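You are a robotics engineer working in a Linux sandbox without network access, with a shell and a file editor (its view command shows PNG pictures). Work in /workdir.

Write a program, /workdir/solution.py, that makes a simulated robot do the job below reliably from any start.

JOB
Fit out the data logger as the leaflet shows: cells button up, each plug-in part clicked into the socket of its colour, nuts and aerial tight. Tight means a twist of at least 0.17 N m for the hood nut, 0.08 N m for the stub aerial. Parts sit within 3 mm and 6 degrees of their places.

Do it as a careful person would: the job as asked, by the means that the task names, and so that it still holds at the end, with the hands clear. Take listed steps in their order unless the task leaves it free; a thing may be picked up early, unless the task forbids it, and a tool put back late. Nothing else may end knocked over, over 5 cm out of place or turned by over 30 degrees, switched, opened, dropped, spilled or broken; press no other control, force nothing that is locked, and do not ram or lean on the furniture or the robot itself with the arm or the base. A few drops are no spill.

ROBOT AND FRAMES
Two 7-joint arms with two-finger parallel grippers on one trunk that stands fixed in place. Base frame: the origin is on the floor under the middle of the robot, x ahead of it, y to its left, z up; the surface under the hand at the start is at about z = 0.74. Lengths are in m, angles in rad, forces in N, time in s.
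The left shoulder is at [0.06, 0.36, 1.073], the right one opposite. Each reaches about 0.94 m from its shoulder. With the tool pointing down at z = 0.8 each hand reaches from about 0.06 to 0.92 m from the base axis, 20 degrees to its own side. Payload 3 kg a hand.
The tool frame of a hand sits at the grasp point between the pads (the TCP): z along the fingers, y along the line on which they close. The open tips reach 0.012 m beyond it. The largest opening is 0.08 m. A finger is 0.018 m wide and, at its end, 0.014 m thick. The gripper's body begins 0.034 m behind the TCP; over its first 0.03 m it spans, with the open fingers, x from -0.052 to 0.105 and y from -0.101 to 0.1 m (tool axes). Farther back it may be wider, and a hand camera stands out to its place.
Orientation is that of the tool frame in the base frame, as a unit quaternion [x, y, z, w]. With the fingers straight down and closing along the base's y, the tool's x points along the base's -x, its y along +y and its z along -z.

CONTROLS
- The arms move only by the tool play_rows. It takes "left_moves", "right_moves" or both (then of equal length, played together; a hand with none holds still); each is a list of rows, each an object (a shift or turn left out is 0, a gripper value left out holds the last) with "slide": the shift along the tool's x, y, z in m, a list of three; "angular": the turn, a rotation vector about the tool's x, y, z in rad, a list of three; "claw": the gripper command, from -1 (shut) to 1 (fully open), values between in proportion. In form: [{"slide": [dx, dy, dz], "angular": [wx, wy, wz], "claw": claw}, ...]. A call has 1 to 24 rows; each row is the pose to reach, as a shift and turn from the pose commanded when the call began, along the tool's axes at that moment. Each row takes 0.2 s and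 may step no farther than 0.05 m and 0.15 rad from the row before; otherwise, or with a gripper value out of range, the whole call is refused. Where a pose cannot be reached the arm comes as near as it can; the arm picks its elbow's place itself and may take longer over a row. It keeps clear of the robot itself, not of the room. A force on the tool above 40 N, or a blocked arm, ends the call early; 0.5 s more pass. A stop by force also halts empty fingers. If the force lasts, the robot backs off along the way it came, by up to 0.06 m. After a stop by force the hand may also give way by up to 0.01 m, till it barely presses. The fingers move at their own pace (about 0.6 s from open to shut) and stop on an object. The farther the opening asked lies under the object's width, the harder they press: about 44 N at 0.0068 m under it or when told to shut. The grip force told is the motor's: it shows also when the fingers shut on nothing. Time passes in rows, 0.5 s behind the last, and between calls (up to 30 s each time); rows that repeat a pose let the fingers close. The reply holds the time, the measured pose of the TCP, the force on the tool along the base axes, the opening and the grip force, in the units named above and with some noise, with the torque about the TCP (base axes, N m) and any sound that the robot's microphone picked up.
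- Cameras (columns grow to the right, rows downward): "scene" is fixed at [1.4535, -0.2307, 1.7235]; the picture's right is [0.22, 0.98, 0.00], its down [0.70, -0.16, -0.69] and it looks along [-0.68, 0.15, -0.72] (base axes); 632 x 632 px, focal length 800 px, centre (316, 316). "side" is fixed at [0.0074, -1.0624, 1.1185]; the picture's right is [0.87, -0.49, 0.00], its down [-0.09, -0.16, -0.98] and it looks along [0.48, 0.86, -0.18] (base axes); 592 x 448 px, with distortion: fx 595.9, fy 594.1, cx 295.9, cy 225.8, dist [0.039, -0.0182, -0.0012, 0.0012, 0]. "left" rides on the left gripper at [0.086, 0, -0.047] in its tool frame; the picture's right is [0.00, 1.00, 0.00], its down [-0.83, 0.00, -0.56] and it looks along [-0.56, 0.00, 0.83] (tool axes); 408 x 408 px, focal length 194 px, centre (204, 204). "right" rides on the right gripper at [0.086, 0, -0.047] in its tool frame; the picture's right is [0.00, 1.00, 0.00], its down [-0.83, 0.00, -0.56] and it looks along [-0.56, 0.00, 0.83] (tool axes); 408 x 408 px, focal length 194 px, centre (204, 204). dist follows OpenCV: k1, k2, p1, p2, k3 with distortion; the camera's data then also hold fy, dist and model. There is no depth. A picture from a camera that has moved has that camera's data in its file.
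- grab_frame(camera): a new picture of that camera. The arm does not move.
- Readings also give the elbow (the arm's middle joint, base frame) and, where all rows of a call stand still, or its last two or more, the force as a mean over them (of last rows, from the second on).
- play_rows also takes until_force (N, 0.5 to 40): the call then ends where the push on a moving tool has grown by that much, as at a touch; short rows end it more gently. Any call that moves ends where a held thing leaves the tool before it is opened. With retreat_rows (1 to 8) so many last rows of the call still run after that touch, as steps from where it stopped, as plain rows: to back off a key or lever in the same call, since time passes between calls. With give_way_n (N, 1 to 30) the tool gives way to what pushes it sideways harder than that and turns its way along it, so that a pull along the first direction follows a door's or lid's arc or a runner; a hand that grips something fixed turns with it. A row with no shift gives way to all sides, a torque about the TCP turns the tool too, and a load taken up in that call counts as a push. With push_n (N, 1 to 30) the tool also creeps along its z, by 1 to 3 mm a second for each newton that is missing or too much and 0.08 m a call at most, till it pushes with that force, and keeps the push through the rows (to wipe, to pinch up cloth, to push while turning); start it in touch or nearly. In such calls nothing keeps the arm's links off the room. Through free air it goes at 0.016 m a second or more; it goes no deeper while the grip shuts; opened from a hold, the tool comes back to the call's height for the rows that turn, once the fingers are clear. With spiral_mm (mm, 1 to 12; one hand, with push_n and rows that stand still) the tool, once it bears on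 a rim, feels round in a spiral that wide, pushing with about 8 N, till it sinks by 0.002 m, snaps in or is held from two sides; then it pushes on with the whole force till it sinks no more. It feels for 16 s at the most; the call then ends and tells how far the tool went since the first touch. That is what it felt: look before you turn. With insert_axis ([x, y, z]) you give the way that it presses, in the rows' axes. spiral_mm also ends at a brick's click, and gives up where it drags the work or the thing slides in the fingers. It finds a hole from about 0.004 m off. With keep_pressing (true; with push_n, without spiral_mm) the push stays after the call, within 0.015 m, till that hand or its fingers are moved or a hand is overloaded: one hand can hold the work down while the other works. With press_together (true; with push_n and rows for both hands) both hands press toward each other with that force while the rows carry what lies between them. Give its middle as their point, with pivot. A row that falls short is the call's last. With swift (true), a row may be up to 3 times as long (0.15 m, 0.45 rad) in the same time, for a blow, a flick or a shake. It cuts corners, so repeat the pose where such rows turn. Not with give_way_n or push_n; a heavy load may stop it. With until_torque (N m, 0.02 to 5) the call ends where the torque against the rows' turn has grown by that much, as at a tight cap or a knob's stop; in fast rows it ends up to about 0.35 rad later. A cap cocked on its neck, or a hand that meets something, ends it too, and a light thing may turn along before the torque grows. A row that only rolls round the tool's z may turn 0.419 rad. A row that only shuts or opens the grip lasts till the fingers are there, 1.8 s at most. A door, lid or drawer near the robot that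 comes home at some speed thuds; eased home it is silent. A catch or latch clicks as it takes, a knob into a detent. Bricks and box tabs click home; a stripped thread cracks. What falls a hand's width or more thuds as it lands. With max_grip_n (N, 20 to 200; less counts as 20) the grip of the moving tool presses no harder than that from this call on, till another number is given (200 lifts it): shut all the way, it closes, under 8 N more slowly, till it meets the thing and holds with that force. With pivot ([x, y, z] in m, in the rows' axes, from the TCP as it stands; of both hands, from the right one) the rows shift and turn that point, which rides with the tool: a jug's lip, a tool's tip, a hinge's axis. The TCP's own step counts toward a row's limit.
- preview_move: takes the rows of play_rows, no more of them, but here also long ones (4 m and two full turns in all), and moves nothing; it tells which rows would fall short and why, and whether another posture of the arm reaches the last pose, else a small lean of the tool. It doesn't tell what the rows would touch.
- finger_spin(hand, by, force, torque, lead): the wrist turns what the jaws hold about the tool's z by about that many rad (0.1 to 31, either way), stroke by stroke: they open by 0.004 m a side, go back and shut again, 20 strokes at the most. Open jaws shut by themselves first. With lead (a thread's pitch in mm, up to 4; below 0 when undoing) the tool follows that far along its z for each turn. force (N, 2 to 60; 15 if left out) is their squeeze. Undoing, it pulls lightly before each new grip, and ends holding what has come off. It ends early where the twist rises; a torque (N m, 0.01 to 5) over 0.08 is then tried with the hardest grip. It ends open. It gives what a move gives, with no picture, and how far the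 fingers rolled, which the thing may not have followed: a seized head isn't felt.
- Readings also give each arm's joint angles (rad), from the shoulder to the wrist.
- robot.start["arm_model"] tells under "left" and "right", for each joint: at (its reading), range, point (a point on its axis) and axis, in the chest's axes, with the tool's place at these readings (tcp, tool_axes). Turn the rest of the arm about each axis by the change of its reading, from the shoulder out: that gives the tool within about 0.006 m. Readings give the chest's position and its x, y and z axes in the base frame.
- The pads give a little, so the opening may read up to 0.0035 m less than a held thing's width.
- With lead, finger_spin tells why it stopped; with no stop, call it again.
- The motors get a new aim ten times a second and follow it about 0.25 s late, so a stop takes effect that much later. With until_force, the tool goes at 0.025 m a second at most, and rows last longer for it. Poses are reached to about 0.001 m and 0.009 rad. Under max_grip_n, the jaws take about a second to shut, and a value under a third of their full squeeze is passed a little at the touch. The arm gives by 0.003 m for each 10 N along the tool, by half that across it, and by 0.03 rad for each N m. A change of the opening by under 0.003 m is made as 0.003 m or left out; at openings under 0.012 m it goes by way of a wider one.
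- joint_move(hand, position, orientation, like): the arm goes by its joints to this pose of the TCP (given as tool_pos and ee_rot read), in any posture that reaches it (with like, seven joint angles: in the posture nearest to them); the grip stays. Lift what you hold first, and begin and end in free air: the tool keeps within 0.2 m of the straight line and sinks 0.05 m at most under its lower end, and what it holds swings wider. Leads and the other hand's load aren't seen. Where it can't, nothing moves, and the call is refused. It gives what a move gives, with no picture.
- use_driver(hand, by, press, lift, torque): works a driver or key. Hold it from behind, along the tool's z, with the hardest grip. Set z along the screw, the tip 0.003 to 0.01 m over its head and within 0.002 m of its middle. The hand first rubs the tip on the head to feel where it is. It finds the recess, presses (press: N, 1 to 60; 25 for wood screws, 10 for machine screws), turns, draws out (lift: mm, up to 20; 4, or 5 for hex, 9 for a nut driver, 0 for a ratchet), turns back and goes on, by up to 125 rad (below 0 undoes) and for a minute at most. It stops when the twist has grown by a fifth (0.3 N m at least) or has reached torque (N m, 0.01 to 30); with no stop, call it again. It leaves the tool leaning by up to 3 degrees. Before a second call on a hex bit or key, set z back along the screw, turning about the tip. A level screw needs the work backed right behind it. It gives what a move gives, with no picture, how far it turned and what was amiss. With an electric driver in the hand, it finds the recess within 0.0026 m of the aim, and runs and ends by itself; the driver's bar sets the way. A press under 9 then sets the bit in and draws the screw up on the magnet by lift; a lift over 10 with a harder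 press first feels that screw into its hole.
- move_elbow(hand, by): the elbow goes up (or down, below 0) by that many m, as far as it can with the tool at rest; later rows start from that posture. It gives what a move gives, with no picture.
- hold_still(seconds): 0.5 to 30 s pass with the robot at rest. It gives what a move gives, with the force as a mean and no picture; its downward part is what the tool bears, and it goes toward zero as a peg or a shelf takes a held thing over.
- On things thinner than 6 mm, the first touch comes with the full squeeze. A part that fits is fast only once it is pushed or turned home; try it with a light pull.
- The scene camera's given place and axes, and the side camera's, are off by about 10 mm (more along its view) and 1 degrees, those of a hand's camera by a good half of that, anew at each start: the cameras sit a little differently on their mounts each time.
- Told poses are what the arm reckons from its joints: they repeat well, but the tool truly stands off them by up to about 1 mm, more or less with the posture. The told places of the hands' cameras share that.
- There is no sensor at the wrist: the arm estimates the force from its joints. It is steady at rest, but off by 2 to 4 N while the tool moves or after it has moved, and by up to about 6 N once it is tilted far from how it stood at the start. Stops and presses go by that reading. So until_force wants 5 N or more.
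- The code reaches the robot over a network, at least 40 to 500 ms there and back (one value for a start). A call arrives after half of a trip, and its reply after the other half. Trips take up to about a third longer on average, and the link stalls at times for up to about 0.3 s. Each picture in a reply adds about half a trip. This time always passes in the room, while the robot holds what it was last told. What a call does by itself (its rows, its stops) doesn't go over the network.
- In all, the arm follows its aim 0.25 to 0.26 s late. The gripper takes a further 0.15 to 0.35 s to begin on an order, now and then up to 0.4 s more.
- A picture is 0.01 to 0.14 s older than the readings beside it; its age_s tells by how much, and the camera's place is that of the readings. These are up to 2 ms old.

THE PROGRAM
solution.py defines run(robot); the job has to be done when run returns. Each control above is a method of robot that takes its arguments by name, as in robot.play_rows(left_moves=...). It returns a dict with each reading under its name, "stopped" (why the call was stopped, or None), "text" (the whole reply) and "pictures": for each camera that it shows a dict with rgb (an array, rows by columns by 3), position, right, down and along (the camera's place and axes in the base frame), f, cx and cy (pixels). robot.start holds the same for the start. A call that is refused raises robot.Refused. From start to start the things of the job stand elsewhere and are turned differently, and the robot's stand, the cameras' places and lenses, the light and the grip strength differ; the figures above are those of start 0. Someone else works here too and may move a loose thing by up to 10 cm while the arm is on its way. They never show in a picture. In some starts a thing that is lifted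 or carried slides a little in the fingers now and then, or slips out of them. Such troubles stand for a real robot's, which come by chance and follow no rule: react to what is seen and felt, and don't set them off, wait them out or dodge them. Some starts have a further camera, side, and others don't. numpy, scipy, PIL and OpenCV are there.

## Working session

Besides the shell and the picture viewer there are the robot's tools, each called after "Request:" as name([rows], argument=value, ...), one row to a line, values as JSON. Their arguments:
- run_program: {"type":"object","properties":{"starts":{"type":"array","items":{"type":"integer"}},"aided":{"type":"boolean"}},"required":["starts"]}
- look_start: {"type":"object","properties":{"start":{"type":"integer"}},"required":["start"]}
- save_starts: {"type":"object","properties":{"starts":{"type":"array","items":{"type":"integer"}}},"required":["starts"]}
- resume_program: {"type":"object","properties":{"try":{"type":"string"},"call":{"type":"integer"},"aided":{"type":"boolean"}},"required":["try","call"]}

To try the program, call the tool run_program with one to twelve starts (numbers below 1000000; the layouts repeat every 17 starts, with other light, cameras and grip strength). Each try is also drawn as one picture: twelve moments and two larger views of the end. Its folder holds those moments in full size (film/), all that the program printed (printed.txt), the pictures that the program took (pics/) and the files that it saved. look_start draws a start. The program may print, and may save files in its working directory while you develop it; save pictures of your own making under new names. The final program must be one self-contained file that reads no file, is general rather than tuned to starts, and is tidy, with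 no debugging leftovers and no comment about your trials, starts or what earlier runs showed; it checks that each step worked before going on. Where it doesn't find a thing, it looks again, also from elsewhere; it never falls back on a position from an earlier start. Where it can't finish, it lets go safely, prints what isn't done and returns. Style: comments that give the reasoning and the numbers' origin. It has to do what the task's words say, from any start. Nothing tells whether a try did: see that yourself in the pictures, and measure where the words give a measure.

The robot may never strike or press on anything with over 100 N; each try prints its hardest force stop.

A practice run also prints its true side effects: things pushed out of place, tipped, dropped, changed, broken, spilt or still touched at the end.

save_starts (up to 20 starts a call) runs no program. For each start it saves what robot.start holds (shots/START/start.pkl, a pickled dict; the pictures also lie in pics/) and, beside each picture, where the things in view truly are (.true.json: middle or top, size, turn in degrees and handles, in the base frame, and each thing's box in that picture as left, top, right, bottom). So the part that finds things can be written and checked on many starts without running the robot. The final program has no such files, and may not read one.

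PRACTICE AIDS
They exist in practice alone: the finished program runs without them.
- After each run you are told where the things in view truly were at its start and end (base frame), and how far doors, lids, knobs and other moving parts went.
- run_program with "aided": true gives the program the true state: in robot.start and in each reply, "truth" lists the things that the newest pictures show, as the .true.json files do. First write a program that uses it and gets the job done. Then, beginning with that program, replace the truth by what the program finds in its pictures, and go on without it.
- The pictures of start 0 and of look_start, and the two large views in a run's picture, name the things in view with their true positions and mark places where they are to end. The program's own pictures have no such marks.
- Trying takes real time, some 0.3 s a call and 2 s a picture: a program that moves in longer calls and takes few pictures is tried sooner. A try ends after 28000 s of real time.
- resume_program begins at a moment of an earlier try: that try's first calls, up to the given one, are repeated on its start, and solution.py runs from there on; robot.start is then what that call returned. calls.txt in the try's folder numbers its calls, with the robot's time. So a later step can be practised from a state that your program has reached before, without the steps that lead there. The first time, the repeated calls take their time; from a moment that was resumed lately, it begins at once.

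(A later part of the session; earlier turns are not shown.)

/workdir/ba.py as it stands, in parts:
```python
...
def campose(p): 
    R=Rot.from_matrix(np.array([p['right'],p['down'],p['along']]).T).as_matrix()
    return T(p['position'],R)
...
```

View /workdir/v/a.png

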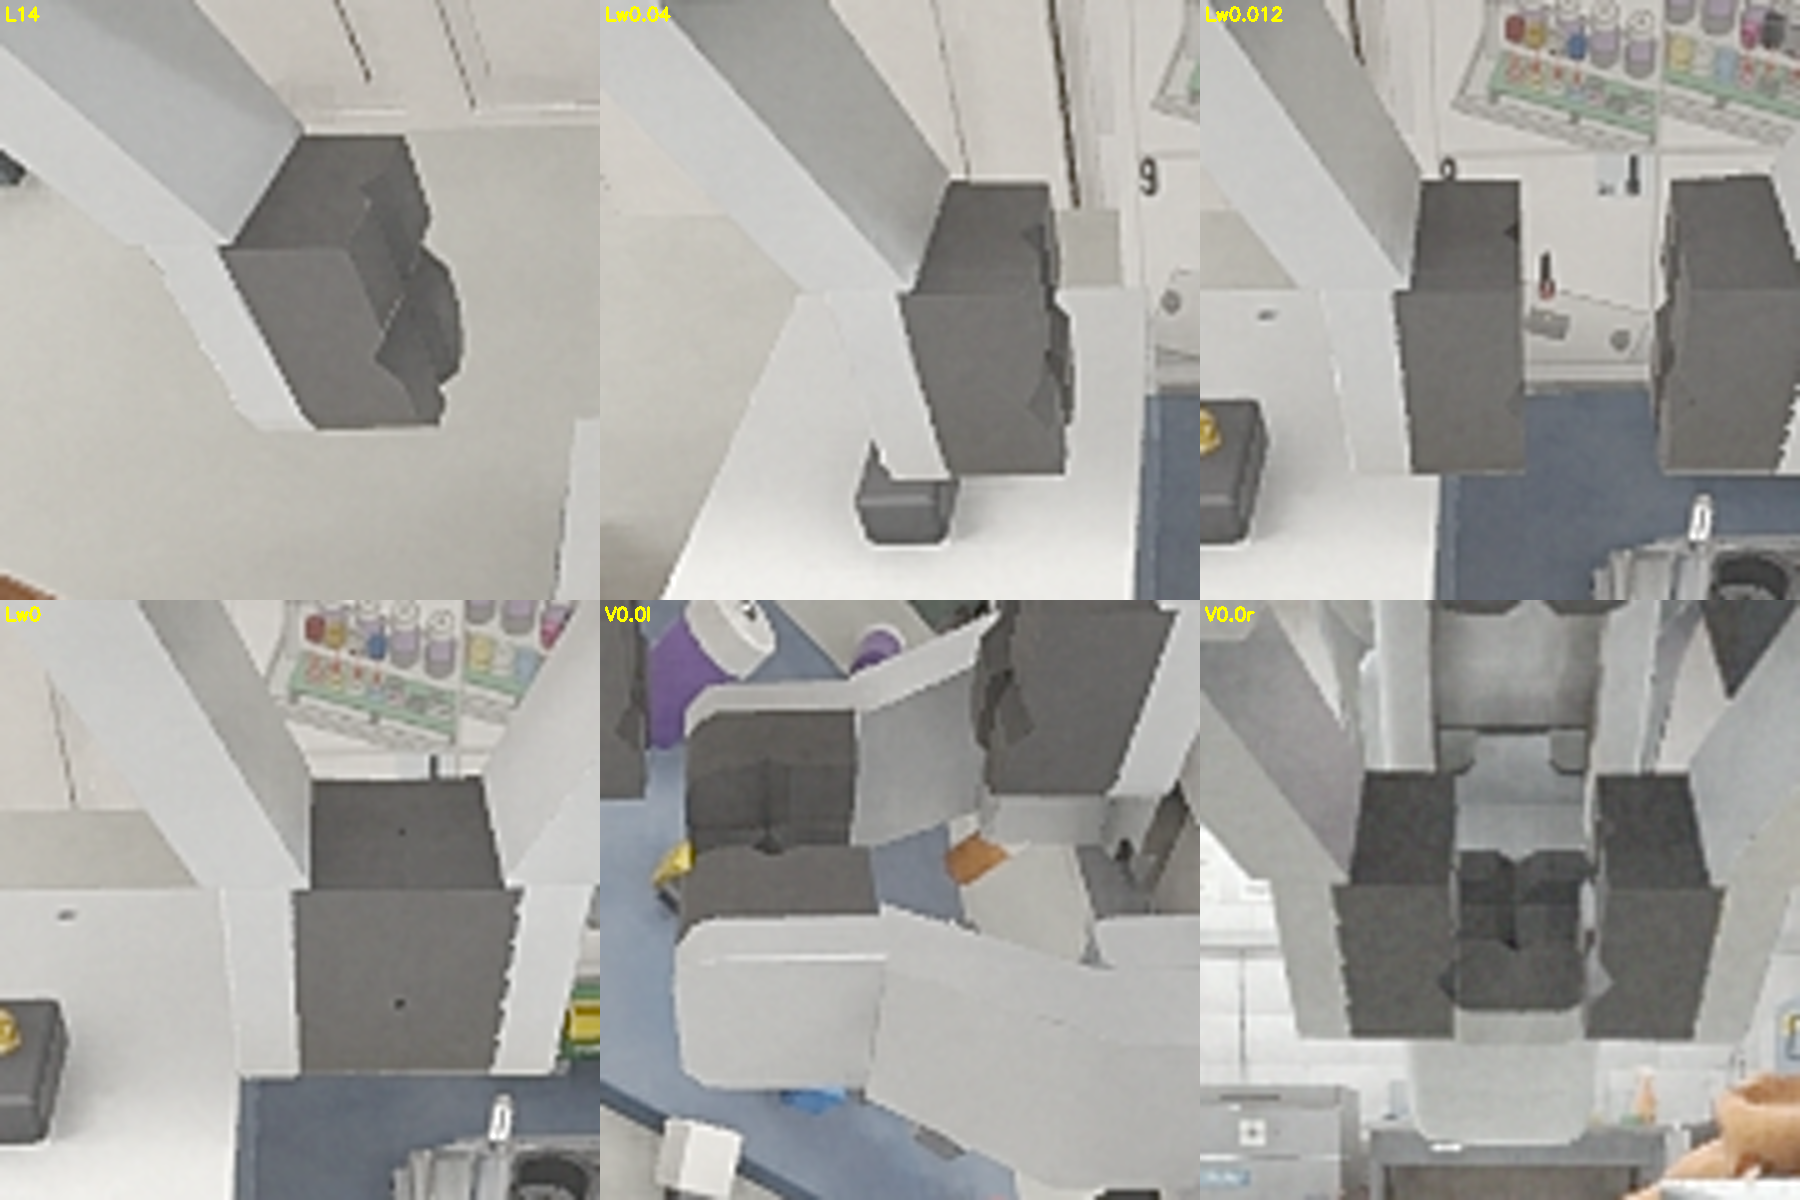

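```bash
cd /workdir; mkdir -p src; cat > src/a_maths.py <<'E'
import itertools

import cv2
import numpy as np
from scipy.spatial.transform import Rotation

MM = 0.001
DEG = np.pi / 180
X, Y, Z = np.eye(3)


# ---------------------------------------------------------------- rigid motions

def unit(v):
    return v / (np.linalg.norm(v, axis=-1, keepdims=True) + 1e-12)


def turn(vector):
    """Rotation matrix of a rotation vector."""
    return cv2.Rodrigues(np.asarray(vector, float))[0]


def turn_of(matrix):
    """Rotation vector of a rotation matrix."""
    return Rotation.from_matrix(matrix[:3, :3]).as_rotvec()


def frame(place=(0, 0, 0), axes=None):
    pose = np.eye(4)
    pose[:3, 3] = place
    if axes is not None:
        pose[:3, :3] = axes
    return pose


def shift(x=0.0, y=0.0, z=0.0):
    return frame((x, y, z))


def spin(vector):
    return frame(axes=turn(vector))


def inverse(pose):
    return frame(-pose[:3, :3].T @ pose[:3, 3], pose[:3, :3].T)


def carry(pose, points):
    return np.asarray(points) @ pose[:3, :3].T + pose[:3, 3]


def nudged(pose, step):
    """The pose shifted by step[:3] and turned about its own origin by step[3:], in base axes."""
    return frame(pose[:3, 3] + step[:3], turn(step[3:]) @ pose[:3, :3])


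def difference(goal, pose):
    """The step that nudges pose onto goal."""
    return np.r_[goal[:3, 3] - pose[:3, 3], turn_of(goal[:3, :3] @ pose[:3, :3].T)]


def distance(a, b):
    return np.linalg.norm(a[:3, 3] - b[:3, 3])


def angle_between(a, b):
    return np.arccos(np.clip(unit(a) @ unit(b), -1, 1))


def swing(a, b):
    """The least rotation that takes direction a to direction b."""
    return turn(unit(np.cross(a, b)) * angle_between(a, b))


def heading(v):
    return np.arctan2(v[1], v[0])


def wrapped(angle):
    return (angle + np.pi) % (2 * np.pi) - np.pi


# Fingers down, closing along the base's y, the hand camera on the robot's side.
DOWN = np.diag([-1.0, 1.0, -1.0])


def hand_pose(place, yaw=0.0, pitch=0.0):
    """A downward hand; positive pitch turns its camera toward looking straight down."""
    return frame(place, turn(yaw * Z) @ turn(pitch * Y) @ DOWN)


E
cat > src/b_solids.py <<'E'
# ---------------------------------------------------------------- solids and shapes

class Solid:
    """A convex piece between two outlines with equally many corners (given in mm)."""

    def __init__(self, lower, upper, colour, smooth=False, traced=True, mark=False):
        self.lower, self.upper = np.array(lower, float) * MM, np.array(upper, float) * MM
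        self.colour, self.smooth, self.traced, self.mark = colour, smooth, traced, mark
        self.corners = np.vstack([self.lower, self.upper])
        self.middle = self.corners.mean(0)
        self.radius = np.linalg.norm(self.corners - self.middle, axis=1).max()
        along = np.roll(self.lower, -1, 0) - self.lower
        cap = np.cross(along[0], along[1])
        normals = unit(np.vstack([np.cross(along, self.upper - self.lower), cap, cap]))
        on_face = np.vstack([self.lower, self.lower[0], self.upper[0]])
        outward = np.sign(np.sum(normals * (on_face - self.middle), 1))
        self.normals = normals * outward[:, None]
        self.offsets = np.sum(self.normals * on_face, 1)

    def edges(self):
        """Each edge as (from, to, one face, other face, only seen as a silhouette)."""
        n = len(self.lower)
        for i in range(n):
            j = (i + 1) % n
            yield self.upper[i], self.upper[j], i, n + 1, False
            if not self.mark:
                yield self.lower[i], self.lower[j], i, n, False
                yield self.lower[i], self.upper[i], i, (i - 1) % n, self.smooth

    def gap(self, points):
        """How far the points lie outside (below 0: inside); a little short near corners."""
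        return (points @ self.normals.T - self.offsets).max(-1)

    def hides(self, points, eye):
        """Which points lie behind or inside this solid, as seen from the eye."""
        height = points @ self.normals.T - self.offsets + 0.25 * MM
        rate = (eye - points) @ self.normals.T
        crossing = -height / np.where(abs(rate) < 1e-12, 1e-12, rate)
        enters = np.where(rate < 0, crossing, 0).max(1)
        leaves = np.where(rate >= 0, crossing, 1).min(1)
        return leaves > np.maximum(enters, 0)


def box(x, y, z, colour, at=(0, 0), foot=None, **flags):
    """A block x by y from z[0] up to z[1]; foot is its lower outline where it tapers."""
    def outline(size, height):
        return [(at[0] + i * size[0] / 2, at[1] + j * size[1] / 2, height)
                for i, j in ((-1, -1), (1, -1), (1, 1), (-1, 1))]
    return Solid(outline(foot or (x, y), z[0]), outline((x, y), z[1]), colour, **flags)


def rod(diameter, z, colour, at=(0, 0), foot=None, **flags):
    """An upright cylinder, or a cone where the foot's diameter differs."""
    angles = np.arange(20) * np.pi / 10

    def outline(d, height):
        r = d / 2 * 1.006  # a 20-sided outline then lies as much outside the circle as inside
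        return np.c_[at[0] + r * np.cos(angles), at[1] + r * np.sin(angles), np.full(20, height)]
    return Solid(outline(foot or diameter, z[0]), outline(diameter, z[1]), colour,
                 smooth=True, **flags)


class Shape:
    """A rigid thing made of solids, with points along its edges for fitting it to pictures."""

    def __init__(self, solids, spacing=1.2 * MM):
        self.solids = [s for s in solids if not s.mark]
        self.corners = np.vstack([s.corners for s in self.solids])
        self.radius = np.linalg.norm(self.corners, axis=1).max()
        rows = []
        for index, solid in enumerate(solids):
            for a, b, one, other, smooth in (solid.edges() if solid.traced else ()):
                count = max(1, round(np.linalg.norm(b - a) / spacing))
                for t in (np.arange(count) + 0.5) / count:
                    rows.append(np.r_[a + t * (b - a), unit(b - a), solid.normals[one],
                                      solid.normals[other], smooth, index, solid.mark])
        rows = np.reshape(rows, (-1, 15))
        self.points, self.tangents, self.one, self.other = np.split(rows[:, :12], 4, axis=1)
        self.smooth, self.owner = rows[:, 12] > 0, rows[:, 13].astype(int)
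        self.marked = rows[:, 14] > 0
        self.colours = [s.colour for s in solids]

    def gap(self, points):
        return np.min([s.gap(points) for s in self.solids], 0)

    def hides(self, points, eye):
        hidden = np.zeros(len(points), bool)
        sight = unit(points - eye)
        for solid in self.solids:
            to_middle = solid.middle - eye
            near = to_middle @ to_middle - (sight @ to_middle) ** 2 < solid.radius ** 2
            if near.any():
                hidden[near] |= solid.hides(points[near], eye)
        return hidden

    def visible_edges(self, eye):
        """Indices of the edge points seen from the eye, and which of them are silhouette."""
        sight = eye - self.points
        one, other = np.sum(sight * self.one, 1) > 0, np.sum(sight * self.other, 1) > 0
        seen = np.flatnonzero(np.where(self.smooth, one != other, one | other))
        seen = seen[~self.hides(self.points[seen], eye)]
        return seen, (one != other)[seen] & ~self.marked[seen]


E
cat > meas.py <<'E'
# offline: fit parametric shapes to calibrated views
exec(open('/workdir/src/a_maths.py').read()+open('/workdir/src/b_solids.py').read())
from scipy.optimize import least_squares
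import pickle
class V:
    def __init__(s,rgb,C): s.rgb=rgb; s.C=C; s.img=np.sqrt(rgb.astype(np.float32))*16
    def project(s,P,C=None):
        q=carry(inverse(s.C if C is None else C),P); return q[:,:2]/np.maximum(q[:,2:],1e-4)*194.5+203.5
def trace(v,P,Tn,reach,C=None):
    uv=v.project(P,C); t=unit(v.project(P+1e-4*Tn,C)-uv); n=np.c_[-t[:,1],t[:,0]]
    s=np.arange(-reach-1,reach+1.01,0.5)
    g=uv[:,None]+s[None,:,None]*n[:,None]
    prof=sum(cv2.remap(v.img,(g+k*t[:,None]).astype(np.float32),None,cv2.INTER_CUBIC,borderMode=cv2.BORDER_REPLICATE) for k in(-1,0,1))/3
    G=np.linalg.norm(prof[:,2:]-prof[:,:-2],axis=2); s=s[1:-1]
    pk=(G[:,1:-1]>=G[:,2:])&(G[:,1:-1]>G[:,:-2]); M=G[:,1:-1]
    sc=pk*M/(M+25)*np.exp(-0.5*(s[1:-1]/(0.7*reach))**2); k=sc.argmax(1); i=np.arange(len(P))
    a,b,c=G[i,k],G[i,k+1],G[i,k+2]
    off=s[k+1]+0.25*(a-c)/np.minimum(a-2*b+c,-1e-6)
    w=(sc[i,k]>0)*b**2/(b**2+12**2)*(uv.min(1)>3)*(uv.max(1)<404)
    return uv+np.clip(off,-reach-1,reach+1)[:,None]*n,n,w
def draw(v,P,C=None,sc=4,pad=12,crop=True):
    uv=v.project(P,C); im=cv2.resize(v.rgb[:,:,::-1],None,fx=sc,fy=sc,interpolation=cv2.INTER_CUBIC).copy()
    im=(255*(im/255.)**0.75).astype(np.uint8)
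    for p in uv:
        if abs(p).max()<1000: cv2.circle(im,tuple(np.round((p+0.5)*sc-0.5).astype(int)),1,(0,255,0),-1)
    if crop:
        lo=np.clip((uv.min(0)-pad)*sc,0,408*sc-8).astype(int);hi=np.clip((uv.max(0)+pad)*sc,8,408*sc).astype(int); im=im[lo[1]:hi[1],lo[0]:hi[0]]
    return im[::-1,::-1]
def tile(ims,cols,size,name):
    o=[]
    for im in ims:
        k=min(size[0]/im.shape[1],size[1]/im.shape[0]); r=cv2.resize(im,None,fx=k,fy=k,interpolation=cv2.INTER_AREA if k<1 else cv2.INTER_LINEAR)[:size[1],:size[0]]
        c=np.zeros((size[1],size[0],3),np.uint8); c[:r.shape[0],:r.shape[1]]=r; o.append(c)
    while len(o)%cols: o.append(o[0]*0)
    cv2.imwrite(name,np.vstack([np.hstack(o[i:i+cols]) for i in range(0,len(o),cols)]))
def edge_pts(solids,counts=None,spacing=1.2*MM):
    P=[];cn=[];k=0
    for s in solids:
        for a,b,*_ in (s.edges() if s.traced else ()):
            c=counts[k] if counts else max(1,round(np.linalg.norm(b-a)/spacing)); k+=1; cn.append(c)
            P.append(a+((np.arange(c)+.5)/c)[:,None]*(b-a))
    return np.vstack(P),cn
E
cat > m1.py <<'E'
from meas import *
from ba import campose
log=pickle.load(open('runs/004_start0/log.pkl','rb')); cal=pickle.load(open('cal0.pkl','rb'))
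MOUNT=frame((0.0863,0,-0.047),np.array([[0,1,0],[-0.8262,0,-0.5633],[-0.5633,0,0.8262]]).T)
MOUNT[:3,:3]=Rotation.from_matrix(MOUNT[:3,:3]).as_matrix()
Ms=[]
for t,h,r,s in log:
    if h in('left','right'):
        Tl=frame(s[h+'_tool_pos'],Rotation.from_quat(s[h+'_ee_rot']).as_matrix())
        Ms.append((h,difference(inverse(Tl)@campose(r['pictures'][h]),MOUNT)))
for h in('left','right'):
    a=np.array([m for hh,m in Ms if hh==h])*1000; print(h,a.mean(0).round(2),a.std(0).round(2))
E
python3 m1.py
```

```text
left [ 0.7   0.15 -0.4   0.86  0.57 -0.25] [0.55 0.73 0.27 1.01 0.99 0.7 ]
right [-0.08  0.06 -0.1   0.53  0.91 -0.37] [0.23 0.47 0.21 0.93 0.72 0.69]
```

```bash
cd /workdir; cat >> m1.py <<'E'
for t,h,r,s in log:
    if h in('left','right'):
        Tl=frame(s[h+'_tool_pos'],Rotation.from_quat(s[h+'_ee_rot']).as_matrix())
        print(t,(difference(campose(r['pictures'][h]),Tl@MOUNT)*1000).round(1),round(heading(-Tl[:3,0]),2), end=' | ' if len(t)>0 and log.index((t,h,r,s))%2==0 else '\n') if False else print(t,(difference(campose(r['pictures'][h]),Tl@MOUNT)*1000).round(1)[:3],round(heading(-Tl[:3,0]),1),end=' | ')
E
python3 m1.py
```

```text
left [ 0.7   0.15 -0.4   0.86  0.57 -0.25] [0.55 0.73 0.27 1.01 0.99 0.7 ]
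right [-0.08  0.06 -0.1   0.53  0.91 -0.37] [0.23 0.47 0.21 0.93 0.72 0.69]
L0 [-1.1  0.2  0.2] -0.0 | L1 [-0.7  0.5  0.3] -0.0 | L2 [-1.1  0.3  0.1] -0.0 | L3 [-0.7  0.2  0.2] -0.0 | L4 [-0.9  0.2  0.4] -0.0 | L5 [-0.7  0.4  0.4] 0.8 | L6 [-1.6  0.6  0.7] 1.6 | L7 [-1.5  0.7  0.6] 1.6 | L8 [-1.   0.7  0.7] 0.3 | L9 [-1.   0.2  0.1] -0.8 | L10 [-1.7 -0.1  0.3] -1.5 | L11 [-1.2 -0.2  0.5] -1.5 | L12 [-1.3  0.4  0.5] 0.0 | L13 [-0.6  0.2  0.3] -0.0 | L14 [-0.7  0.4  0.2] -0.0 | L15 [-1.6 -0.2  0.7] -1.5 | L16 [-0.8  0.1  0.7] -0.0 | L17 [-1.1  0.2  0.4] -0.0 | Lw0.04 [-1.2  0.3  0.3] -0.0 | Lw0.012 [-1.2  0.3  0.3] -0.0 | Lw0 [-1.2  0.3  0.3] -0.0 | R0 [-0.  -0.4 -0.2] 0.0 | R1 [-0.1 -0.1 -0.4] 0.0 | R2 [ 0.1 -0.3 -0.4] 0.0 | R3 [-0.4  0.2  0.1] 1.0 | R4 [-0.7  0.3  0.2] 1.6 | R5 [-0.5 -0.7  0.1] -1.0 | R6 [-0.6 -0.8  0.1] -1.6 | R7 [-0.1 -0.5  0.4] -0.0 | R8 [ 0.  -0.  -0.2] 0.0 | R9 [-0.4  0.2  0.3] 0.7 | R10 [-0.4 -0.5 -0.1] -0.7 | R11 [-0.2 -0.6  0.1] -0.0 | R12 [-0.4  0.1  0.3] 0.5 | Rw0.04 [-0.1  0.1  0.3] 0.0 | Rw0.012 [-0.1  0.2  0.3] 0.0 | Rw0 [-0.1  0.1  0.3] 0.0 | V0l [-0.7  0.4  0.3] -0.0 | V0r [-0.3  0.   0.3] 1.6 | V0.08l [-0.8  0.2  0.4] -0.0 | V0.08r [-0.6  0.1  0.2] 1.6 | V0.05l [-1.2  0.6  0.3] -0.0 | V0.05r [-0.6  0.1  0.2] 1.6 | V0.03l [-1.2  0.4  0.1] -0.0 | V0.03r [-0.6 -0.   0.2] 1.6 | V0.015l [-1.4  0.5  0.4] -0.0 | V0.015r [-0.6 -0.   0.2] 1.6 | V0.0l [-1.   0.4  0.3] -0.0 | V0.0r [-0.6 -0.   0.2] 1.6 | 
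```

```bash
cd /workdir; cat >> meas.py <<'E'
MOUNT=frame((0.0865,0,-0.047),Rotation.from_matrix(np.array([[0,1,0],[-0.8264,0,-0.5631],[-0.5631,0,0.8264]]).T).as_matrix())
def campose(p): return frame(p['position'],Rotation.from_matrix(np.array([p['right'],p['down'],p['along']]).T).as_matrix())
def pfit(par,free,scene,views,reaches=(3,2,1.5,1.5),prior={},verbose=True):
    """scene(par,vi)->(camera pose, [(solids,pose)])"""
    par=dict(par)
    for reach in reaches:
        obs=[]
        for vi,v in enumerate(views):
            C,bodies=scene(par,vi); shp=[(Shape(s) ,p) for s,p in bodies]; o=[]
            for bi,(sh,p) in enumerate(shp):
                if len(sh.points)==0: o.append(None); continue
                idx,_=sh.visible_edges(carry(inverse(p),C[:3,3])); P=carry(p,sh.points[idx]); k=carry(inverse(C),P)[:,2]>0.02
                for bj,(s2,p2) in enumerate(shp):
                    if bj!=bi: k&=~s2.hides(carry(inverse(p2),P),carry(inverse(p2),C[:3,3]))
                uv=v.project(P,C); k&=(uv.min(1)>3)&(uv.max(1)<404)
                idx=idx[k];P=P[k]
                if len(idx)==0: o.append(None); continue
                tg,n,w=trace(v,P,sh.tangents[idx]@p[:3,:3].T,reach,C)
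                o.append((edge_pts(bodies[bi][0])[1],idx,tg,n,w))
            obs.append(o)
        cache={}
        def res(x,pts=False):
            q=dict(par); q.update(zip(free,x)); R=[];PP=[]
            for vi,v in enumerate(views):
                C,bodies=scene(q,vi);pp=[]
                for (s,p),o in zip(bodies,obs[vi]):
                    if o is None: continue
                    key=(id(s),tuple(o[0]))
                    if key not in cache:
                        if len(cache)>200: cache.clear()
                        cache[key]=(s,edge_pts(s,o[0])[0])
                    P=carry(p,cache[key][1][o[1]]); pp.append(P)
                    R.append(np.sum((v.project(P,C)-o[2])*o[3],1)*o[4])
                PP.append((C,np.vstack(pp) if pp else np.zeros((0,3))))
            if pts: return PP
            return np.concatenate(R),np.array([(q[k]-m)/s for k,(m,s) in prior.items()])
        x=np.array([par[k] for k in free],float)
        for it in range(2):
            r,pr=res(x); J=[];JP=[]
            for i in range(len(x)):
                y=x.copy();y[i]+=0.01; a,b=res(y); J.append((a-r)/0.01);JP.append((b-pr)/0.01)
            J=np.array(J).T;JP=np.array(JP).T.reshape(-1,len(x)); dx=np.zeros(len(x))
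            for _ in range(6):
                e=r+J@dx; w=1/(1+(e/(0.25*reach))**2)
                H=J.T@(J*w[:,None])+JP.T@JP+np.eye(len(x))*0.02
                dx=-np.linalg.solve(H,J.T@(r*w)+JP.T@pr)
            x=x+dx
            break
        par.update(zip(free,x))
        if verbose: print('reach',reach,'n',len(r),'med',np.median(abs(e)).round(3))
    return par,res(x,True)
from functools import lru_cache
def show(par,keys): print(' '.join(f'{k}={par[k]:.2f}' for k in keys))
E
cat > m2.py <<'E'
from meas import *
import sys
log=pickle.load(open('runs/004_start0/log.pkl','rb')); cal=pickle.load(open('cal0.pkl','rb'))
L=[(t,r['pictures'][h],s) for t,h,r,s in log if t in 'L0 L1 L2 L3 L4 L5 L6 L7 L8 L9 L10 L11 L12 L13 L14 L15 L16 L17 Lw0.04 Lw0.012'.split()]
views=[V(p['rgb'],None) for t,p,s in L]
G=dict(cx=35,cp=40,cd=34.5,ci=28,cz=21,fl=7,dy=-80,dd=27,di=22,dz=17,rx=-34,rl=48,rw=10,ry=90,rz=17,sx=0,sy=106,sd=11,sz=66,td=6,tz=82,px=-20,py=91.5,pz=25,pd=4)
B=dict(bl=194,bw=50,bz0=12,bz=13.8,kx=-4,kw=12,kz=23,k0=77,k1=53,k2=29,k3=5,k4=-18,k5=-41,k6=-71,l0=18,l4=15,l5=22,l6=28,hx=13,hy=91.5,hd=6)
H=dict(hl=260,hw=144,hz=68,gl=56,gw=24,gz=84,ad=8,az=94,oy=106,od=7)
F=dict(fx=9,f0=-0.6,f1=9.5,fz0=-6.5,fz1=9.5)
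par=dict(**G,**B,**H,**F,X=610,Y=90,Z=750,A=0,BX=757,BY=90,BZ=750,BA=0,HX=645,HY=355,HA=0,e0=6.1,e1=2.5,e2=8.8,e3=1.8,e4=6.3,e5=10)
prior={'BZ':(750,0.02),'Z':(750,0.02),'bz0':(12,0.02)}
for i in range(len(L)):
    for j in range(6): par[f'v{i}_{j}']=0; prior[f'v{i}_{j}']=(0,0.25 if j<3 else 0.7)
@lru_cache(4)
def base(*a):
    globals().update(zip(G,a)); S=[]
    for k in (2,1,0,-1): S+=[rod(cd,(fl,cz),'d',(cx,k*cp)),rod(ci,(cz-1,cz),'d',(cx,k*cp),mark=True)]
    S+=[rod(dd,(fl,dz),'o',(cx,dy)),rod(di,(dz-1,dz),'o',(cx,dy),mark=True)]
    for k in(-1,0,1): S.append(box(rl,rw,(fl,rz),'d',(rx,k*ry)))
    for k in(-1,1): S+=[rod(sd,(fl,sz),'s',(sx,k*sy)),rod(td,(sz,tz),'s',(sx,k*sy)),rod(pd,(rz,pz),'s',(px,k*py))]
    return S
@lru_cache(4)
def board(*a):
    globals().update(zip(B,a)); S=[box(bw,bl,(bz0,bz),'g')]
    for y,l in((k0,l0),(k1,l0),(k2,l0),(k3,l0),(k4,l4),(k5,l5),(k6,l6)): S.append(box(kw,l,(bz,kz),'x',(kx,y)))
    for k in(-1,1): S.append(rod(hd,(bz-1,bz),'d',(hx,k*hy),mark=True))
    return S
@lru_cache(4)
def hood(*a):
    globals().update(zip(H,a)); S=[box(hl,hw,(hz-1,hz),'g',mark=True),box(hl,hw,(0,hz),'g',traced=False),box(gl,gw,(hz,gz),'d'),rod(ad,(gz,az),'y')]
    for k in(-1,1): S.append(rod(od,(hz-1,hz),'d',(k*oy,0),mark=True))
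    return S
@lru_cache(40)
def fingers(w,*a):
    globals().update(zip(F,a)); S=[]
    for k in(-1,1):
        S.append(box(2*fx,f1-f0,(fz0,fz1),'d',(0,k*(w/2+(f0+f1)/2))))
        o=[(k*(w/2+y),z) for y,z in((9,-7),(16,-7),(32,-36),(14,-36))]
        S.append(Solid([(-11,y,z) for y,z in o],[(11,y,z) for y,z in o],'s',traced=False))
        S.append(box(19,6,(-7,12),'s',(0,k*(w/2+12.5)),traced=False))
    return S
mode=sys.argv[1]
def scene(q,vi):
    t,p,s=L[vi]; C=campose(p); Tl=C@inverse(MOUNT)
    if mode=='tool': Tl[:3,3]=s['left_tool_pos']
    Tl=nudged(Tl,np.array([q[f'v{vi}_{j}'] for j in range(6)])/1000)
    C=Tl@MOUNT@nudged(np.eye(4),np.array([q[f'e{j}'] for j in range(6)])/1000)
    P=lambda x,y,z,a: frame(np.array([x,y,z])/1000,turn(Z*a/1000))
    return C,[(base(*[q[k] for k in G]),P(q['X'],q['Y'],q['Z'],q['A'])),(board(*[q[k] for k in B]),P(q['BX'],q['BY'],q['BZ'],q['BA'])),(hood(*[q[k] for k in H]),P(q['HX'],q['HY'],750,q['HA'])),(fingers(round(s['left_width']*1000,1),*[q[k] for k in F]),Tl)]
import os
if os.path.exists('m2.pkl'): par.update(pickle.load(open('m2.pkl','rb')))
prior['sx']=(0,0.02)
par,PP=pfit(par,list(par),scene,views,prior=prior,reaches=(3,2,1.5) if os.path.exists('m2.pkl') else (5,3,2,1.5))
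for g in(G,B,H,F,'X Y Z A BX BY BA HX HY HA e0 e1 e2 e3 e4 e5'.split()): show(par,g)
print(np.array([[par[f'v{i}_{j}'] for j in range(6)] for i in range(len(L))]).std(0).round(2))
pickle.dump(par,open('m2.pkl','wb'))
tile([draw(views[i],PP[i][1],PP[i][0],crop=False,sc=3) for i in(1,6,12,15)],2,(980,980),'v/a.png')
E
rm -f m2.pkl; time python3 m2.py cam; python3 m2.py tool
```

```text
reach 5 n 74009 med 0.442
reach 3 n 70825 med 0.283
reach 2 n 70973 med 0.235
reach 1.5 n 71477 med 0.208
cx=35.56 cp=39.96 cd=33.81 ci=27.01 cz=24.09 fl=9.52 dy=-79.89 dd=27.34 di=20.70 dz=20.15 rx=-32.39 rl=47.42 rw=9.60 ry=91.00 rz=20.45 sx=-0.00 sy=109.47 sd=10.03 sz=68.00 td=3.87 tz=81.11 px=-18.82 py=91.11 pz=25.95 pd=3.05
bl=193.93 bw=47.30 bz0=12.00 bz=15.24 kx=-7.72 kw=11.45 kz=25.81 k0=71.95 k1=49.52 k2=25.96 k3=3.16 k4=-18.85 k5=-39.10 k6=-69.72 l0=17.30 l4=14.40 l5=25.83 l6=26.27 hx=12.42 hy=90.97 hd=5.66
hl=260.05 hw=144.03 hz=66.36 gl=54.25 gw=23.82 gz=83.75 ad=7.31 az=93.61 oy=110.32 od=6.82
fx=8.90 f0=0.24 f1=9.56 fz0=-5.82 fz1=9.47
X=609.49 Y=90.67 Z=750.00 A=1.55 BX=757.40 BY=90.83 BA=2.98 HX=643.59 HY=355.64 HA=1.73 e0=6.19 e1=3.36 e2=7.97 e3=1.80 e4=6.30 e5=9.29
[0.25 0.15 0.18 0.17 0.35 0.37]
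reach 3 n 71751 med 0.286
reach 2 n 71343 med 0.216
reach 1.5 n 72127 med 0.188
cx=36.00 cp=40.00 cd=33.85 ci=27.03 cz=24.37 fl=9.72 dy=-79.98 dd=27.46 di=20.64 dz=20.58 rx=-32.05 rl=47.45 rw=9.57 ry=91.09 rz=20.72 sx=-0.00 sy=111.00 sd=11.86 sz=70.73 td=5.11 tz=81.72 px=-18.71 py=91.18 pz=26.31 pd=2.85
bl=193.93 bw=47.35 bz0=12.00 bz=15.85 kx=-7.25 kw=12.54 kz=25.02 k0=72.04 k1=49.05 k2=26.00 k3=3.09 k4=-18.96 k5=-39.13 k6=-69.90 l0=17.36 l4=14.46 l5=25.82 l6=26.34 hx=12.43 hy=90.93 hd=5.64
hl=260.22 hw=144.12 hz=66.71 gl=54.28 gw=23.81 gz=84.08 ad=7.29 az=93.96 oy=110.94 od=7.77
fx=8.92 f0=0.11 f1=9.17 fz0=-6.71 fz1=8.39
X=610.38 Y=90.33 Z=750.00 A=1.80 BX=758.54 BY=90.53 BA=3.41 HX=644.87 HY=355.51 HA=1.96 e0=6.12 e1=4.08 e2=7.49 e3=1.63 e4=6.48 e5=9.21
[0.24 0.15 0.15 0.21 0.39 0.35]
real	0m24.168s
user	0m25.737s
sys	0m1.130s
```

View /workdir/v/a.png

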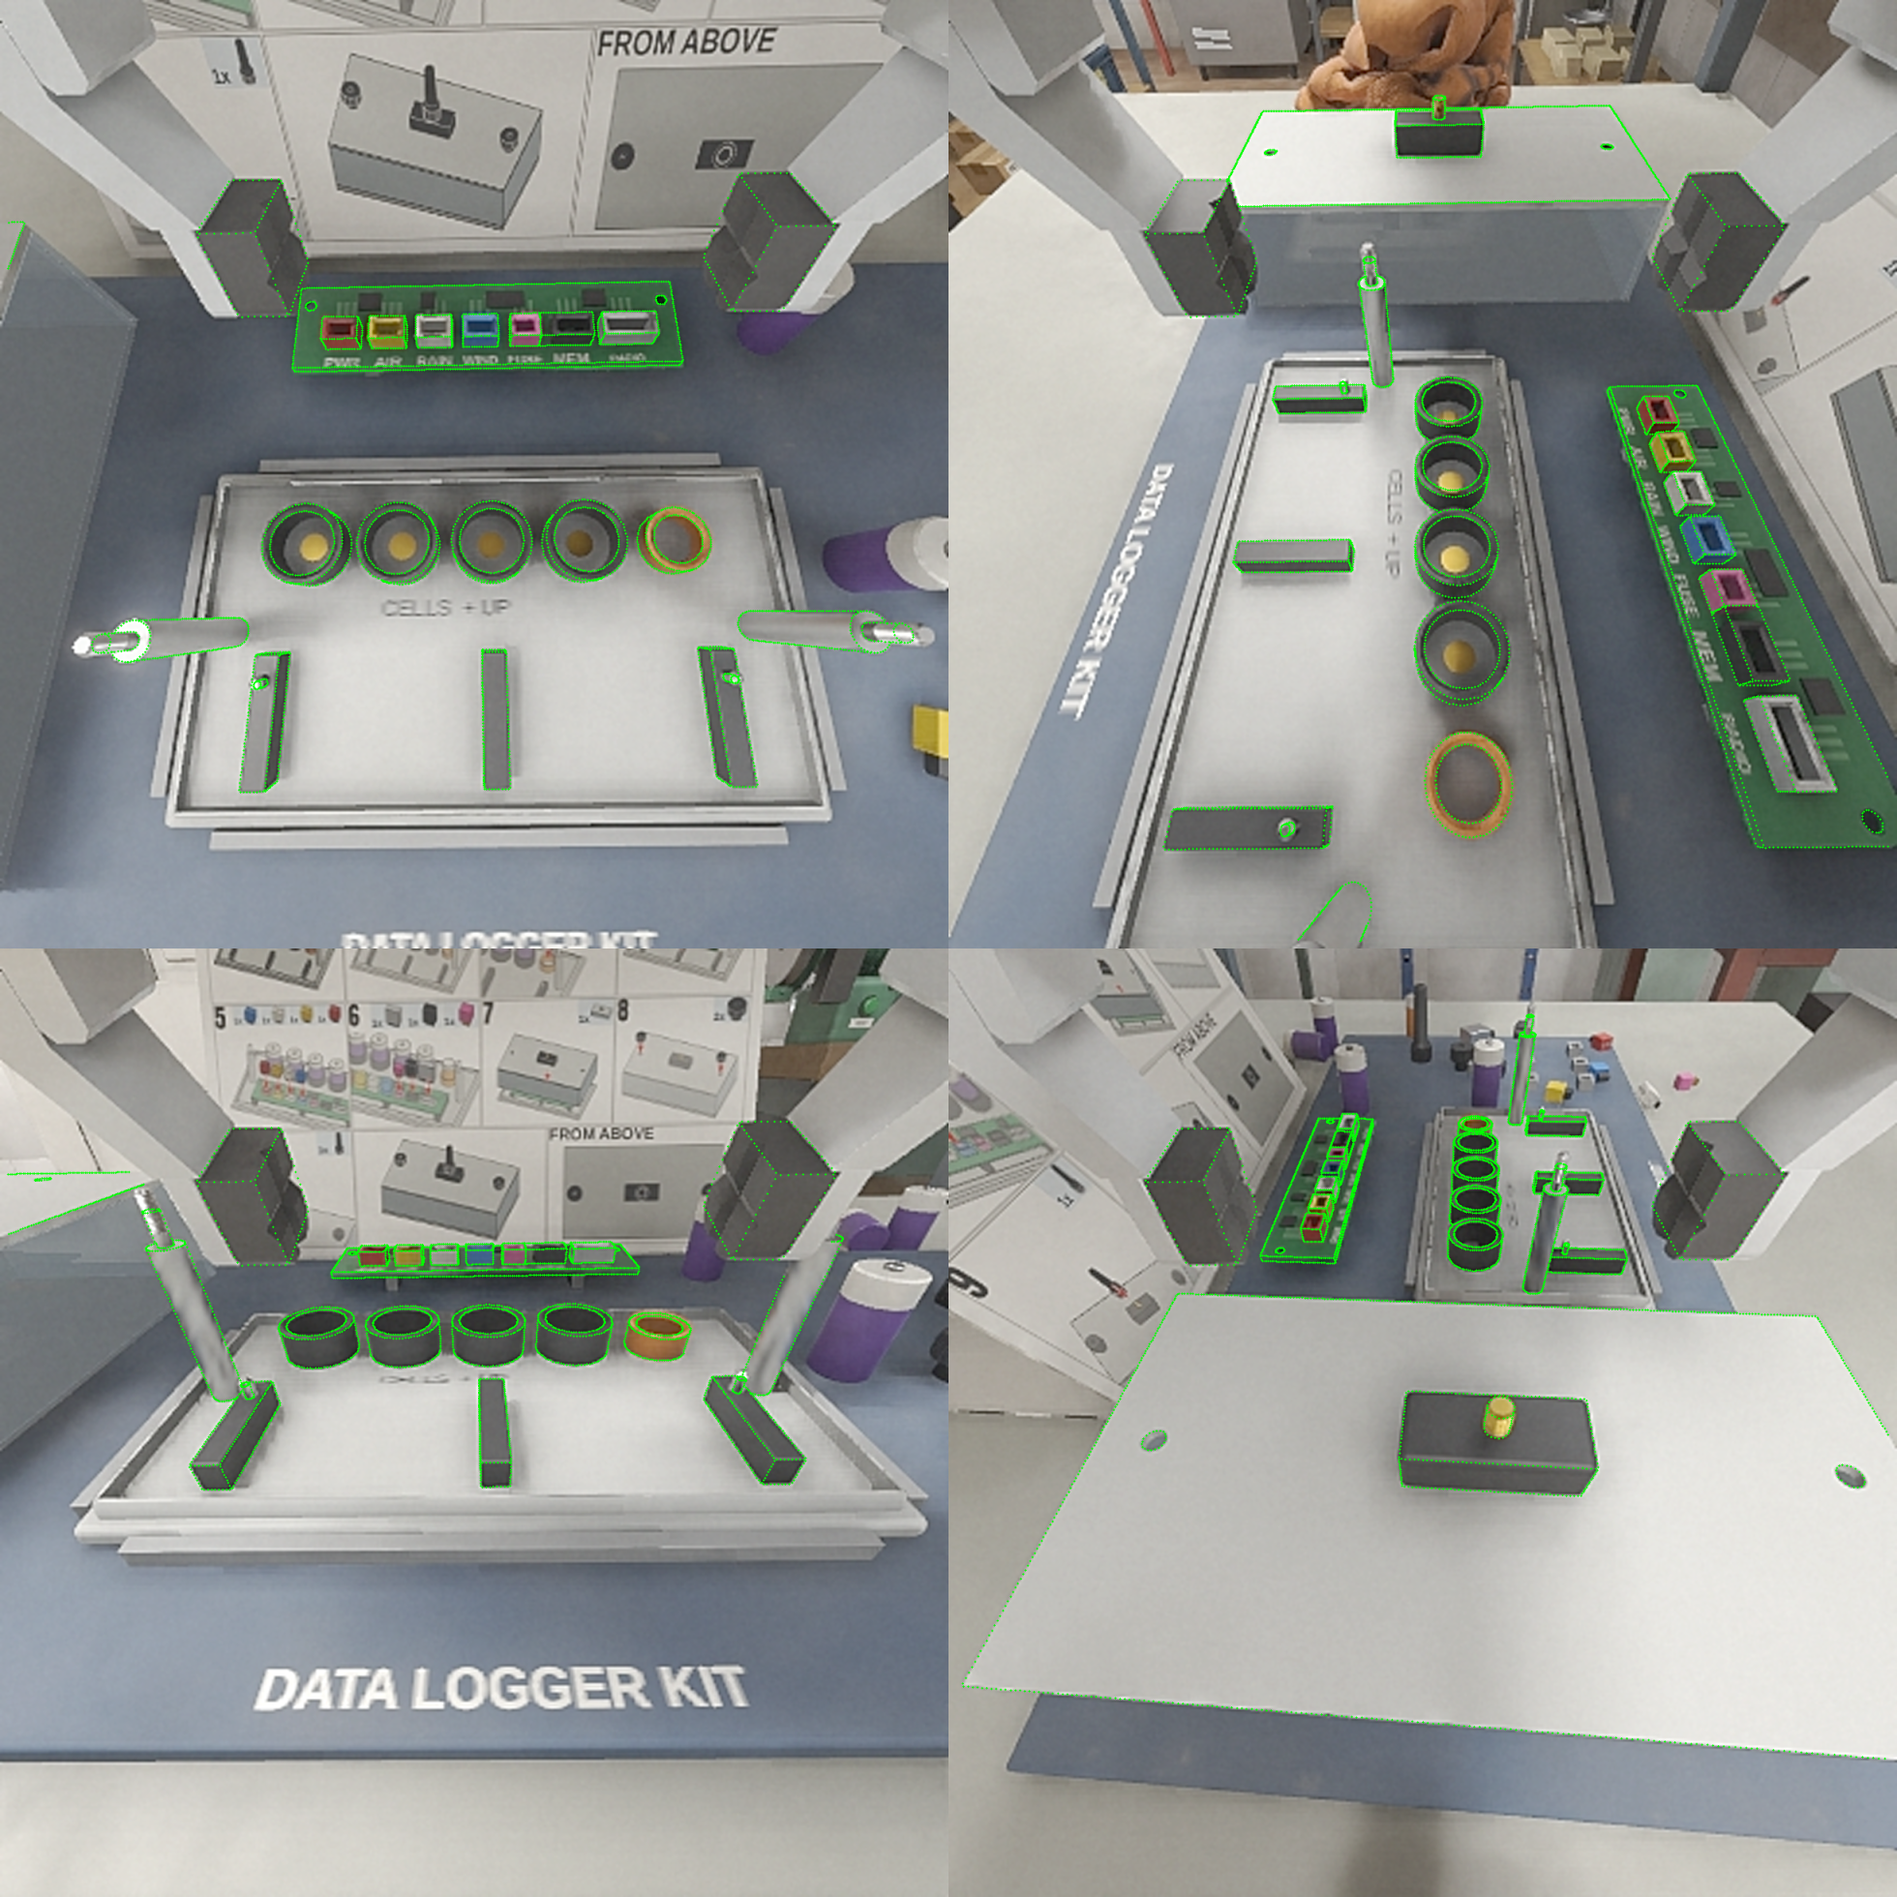

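```bash
cd /workdir; python3 - <<'E'
s=open('m2.py').read()
s=s.replace("S=[box(bw,bl,(bz0,bz),'g')]","S=[box(bw,bl,(bz-1,bz),'g',mark=True)]")
s=s.replace("prior['sx']=(0,0.02)","prior['sx']=(0,0.02)\nif len(sys.argv)>2: par.update(bw=50,bz=14,kz=23,BX=757.5,kx=-6,k5=-41,l5=21,l6=28,tz=86,td=6,pz=28,pd=4,hx=13.5)")
s=s.replace("for i in(1,6,12,15)],2,(980,980)","for i in(4,6)],2,(980,980)")
open('m2.py','w').write(s)
E
python3 m2.py tool x >/dev/null; python3 m2.py tool; python3 m2.py cam
```

```text
reach 3 n 68832 med 0.208
reach 2 n 68937 med 0.187
reach 1.5 n 68946 med 0.174
cx=36.00 cp=39.99 cd=33.85 ci=26.99 cz=23.01 fl=8.38 dy=-79.96 dd=27.50 di=20.57 dz=19.31 rx=-32.00 rl=47.42 rw=9.59 ry=91.05 rz=19.36 sx=0.00 sy=110.99 sd=11.90 sz=69.43 td=5.75 tz=85.76 px=-18.68 py=91.15 pz=25.60 pd=3.34
bl=194.09 bw=50.71 bz0=12.00 bz=14.22 kx=-5.66 kw=12.55 kz=23.46 k0=72.02 k1=49.03 k2=25.98 k3=3.07 k4=-18.97 k5=-41.99 k6=-69.93 l0=17.37 l4=14.43 l5=20.16 l6=26.34 hx=14.12 hy=91.00 hd=5.68
hl=260.13 hw=144.10 hz=65.33 gl=54.38 gw=23.82 gz=82.57 ad=7.48 az=92.48 oy=110.89 od=7.76
fx=8.91 f0=0.09 f1=9.07 fz0=-5.31 fz1=9.80
X=610.33 Y=90.37 Z=750.00 A=1.57 BX=756.96 BY=90.55 BA=2.77 HX=644.88 HY=355.47 HA=1.85 e0=6.14 e1=3.30 e2=8.70 e3=1.54 e4=6.42 e5=9.37
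[0.15 0.15 0.14 0.18 0.37 0.28]
reach 3 n 68851 med 0.247
reach 2 n 68898 med 0.196
reach 1.5 n 69096 med 0.176
cx=35.98 cp=39.97 cd=33.83 ci=26.99 cz=22.79 fl=8.18 dy=-79.93 dd=27.49 di=20.59 dz=19.08 rx=-31.99 rl=47.43 rw=9.58 ry=91.02 rz=19.16 sx=-0.00 sy=110.94 sd=11.90 sz=69.22 td=5.75 tz=85.54 px=-17.74 py=90.99 pz=24.68 pd=3.89
bl=194.04 bw=50.68 bz0=12.00 bz=13.99 kx=-5.69 kw=12.50 kz=23.31 k0=72.00 k1=49.02 k2=25.97 k3=3.08 k4=-18.96 k5=-41.97 k6=-69.90 l0=17.36 l4=14.42 l5=20.14 l6=26.33 hx=14.11 hy=90.98 hd=5.69
hl=260.04 hw=144.06 hz=65.12 gl=54.32 gw=23.81 gz=82.40 ad=7.46 az=92.30 oy=110.86 od=7.76
fx=8.96 f0=0.32 f1=9.34 fz0=-4.46 fz1=10.77
X=608.97 Y=90.70 Z=750.00 A=1.55 BX=755.58 BY=90.88 BA=2.92 HX=643.50 HY=355.69 HA=1.78 e0=6.18 e1=2.53 e2=8.93 e3=1.65 e4=6.42 e5=9.38
[0.12 0.13 0.16 0.16 0.35 0.29]
```

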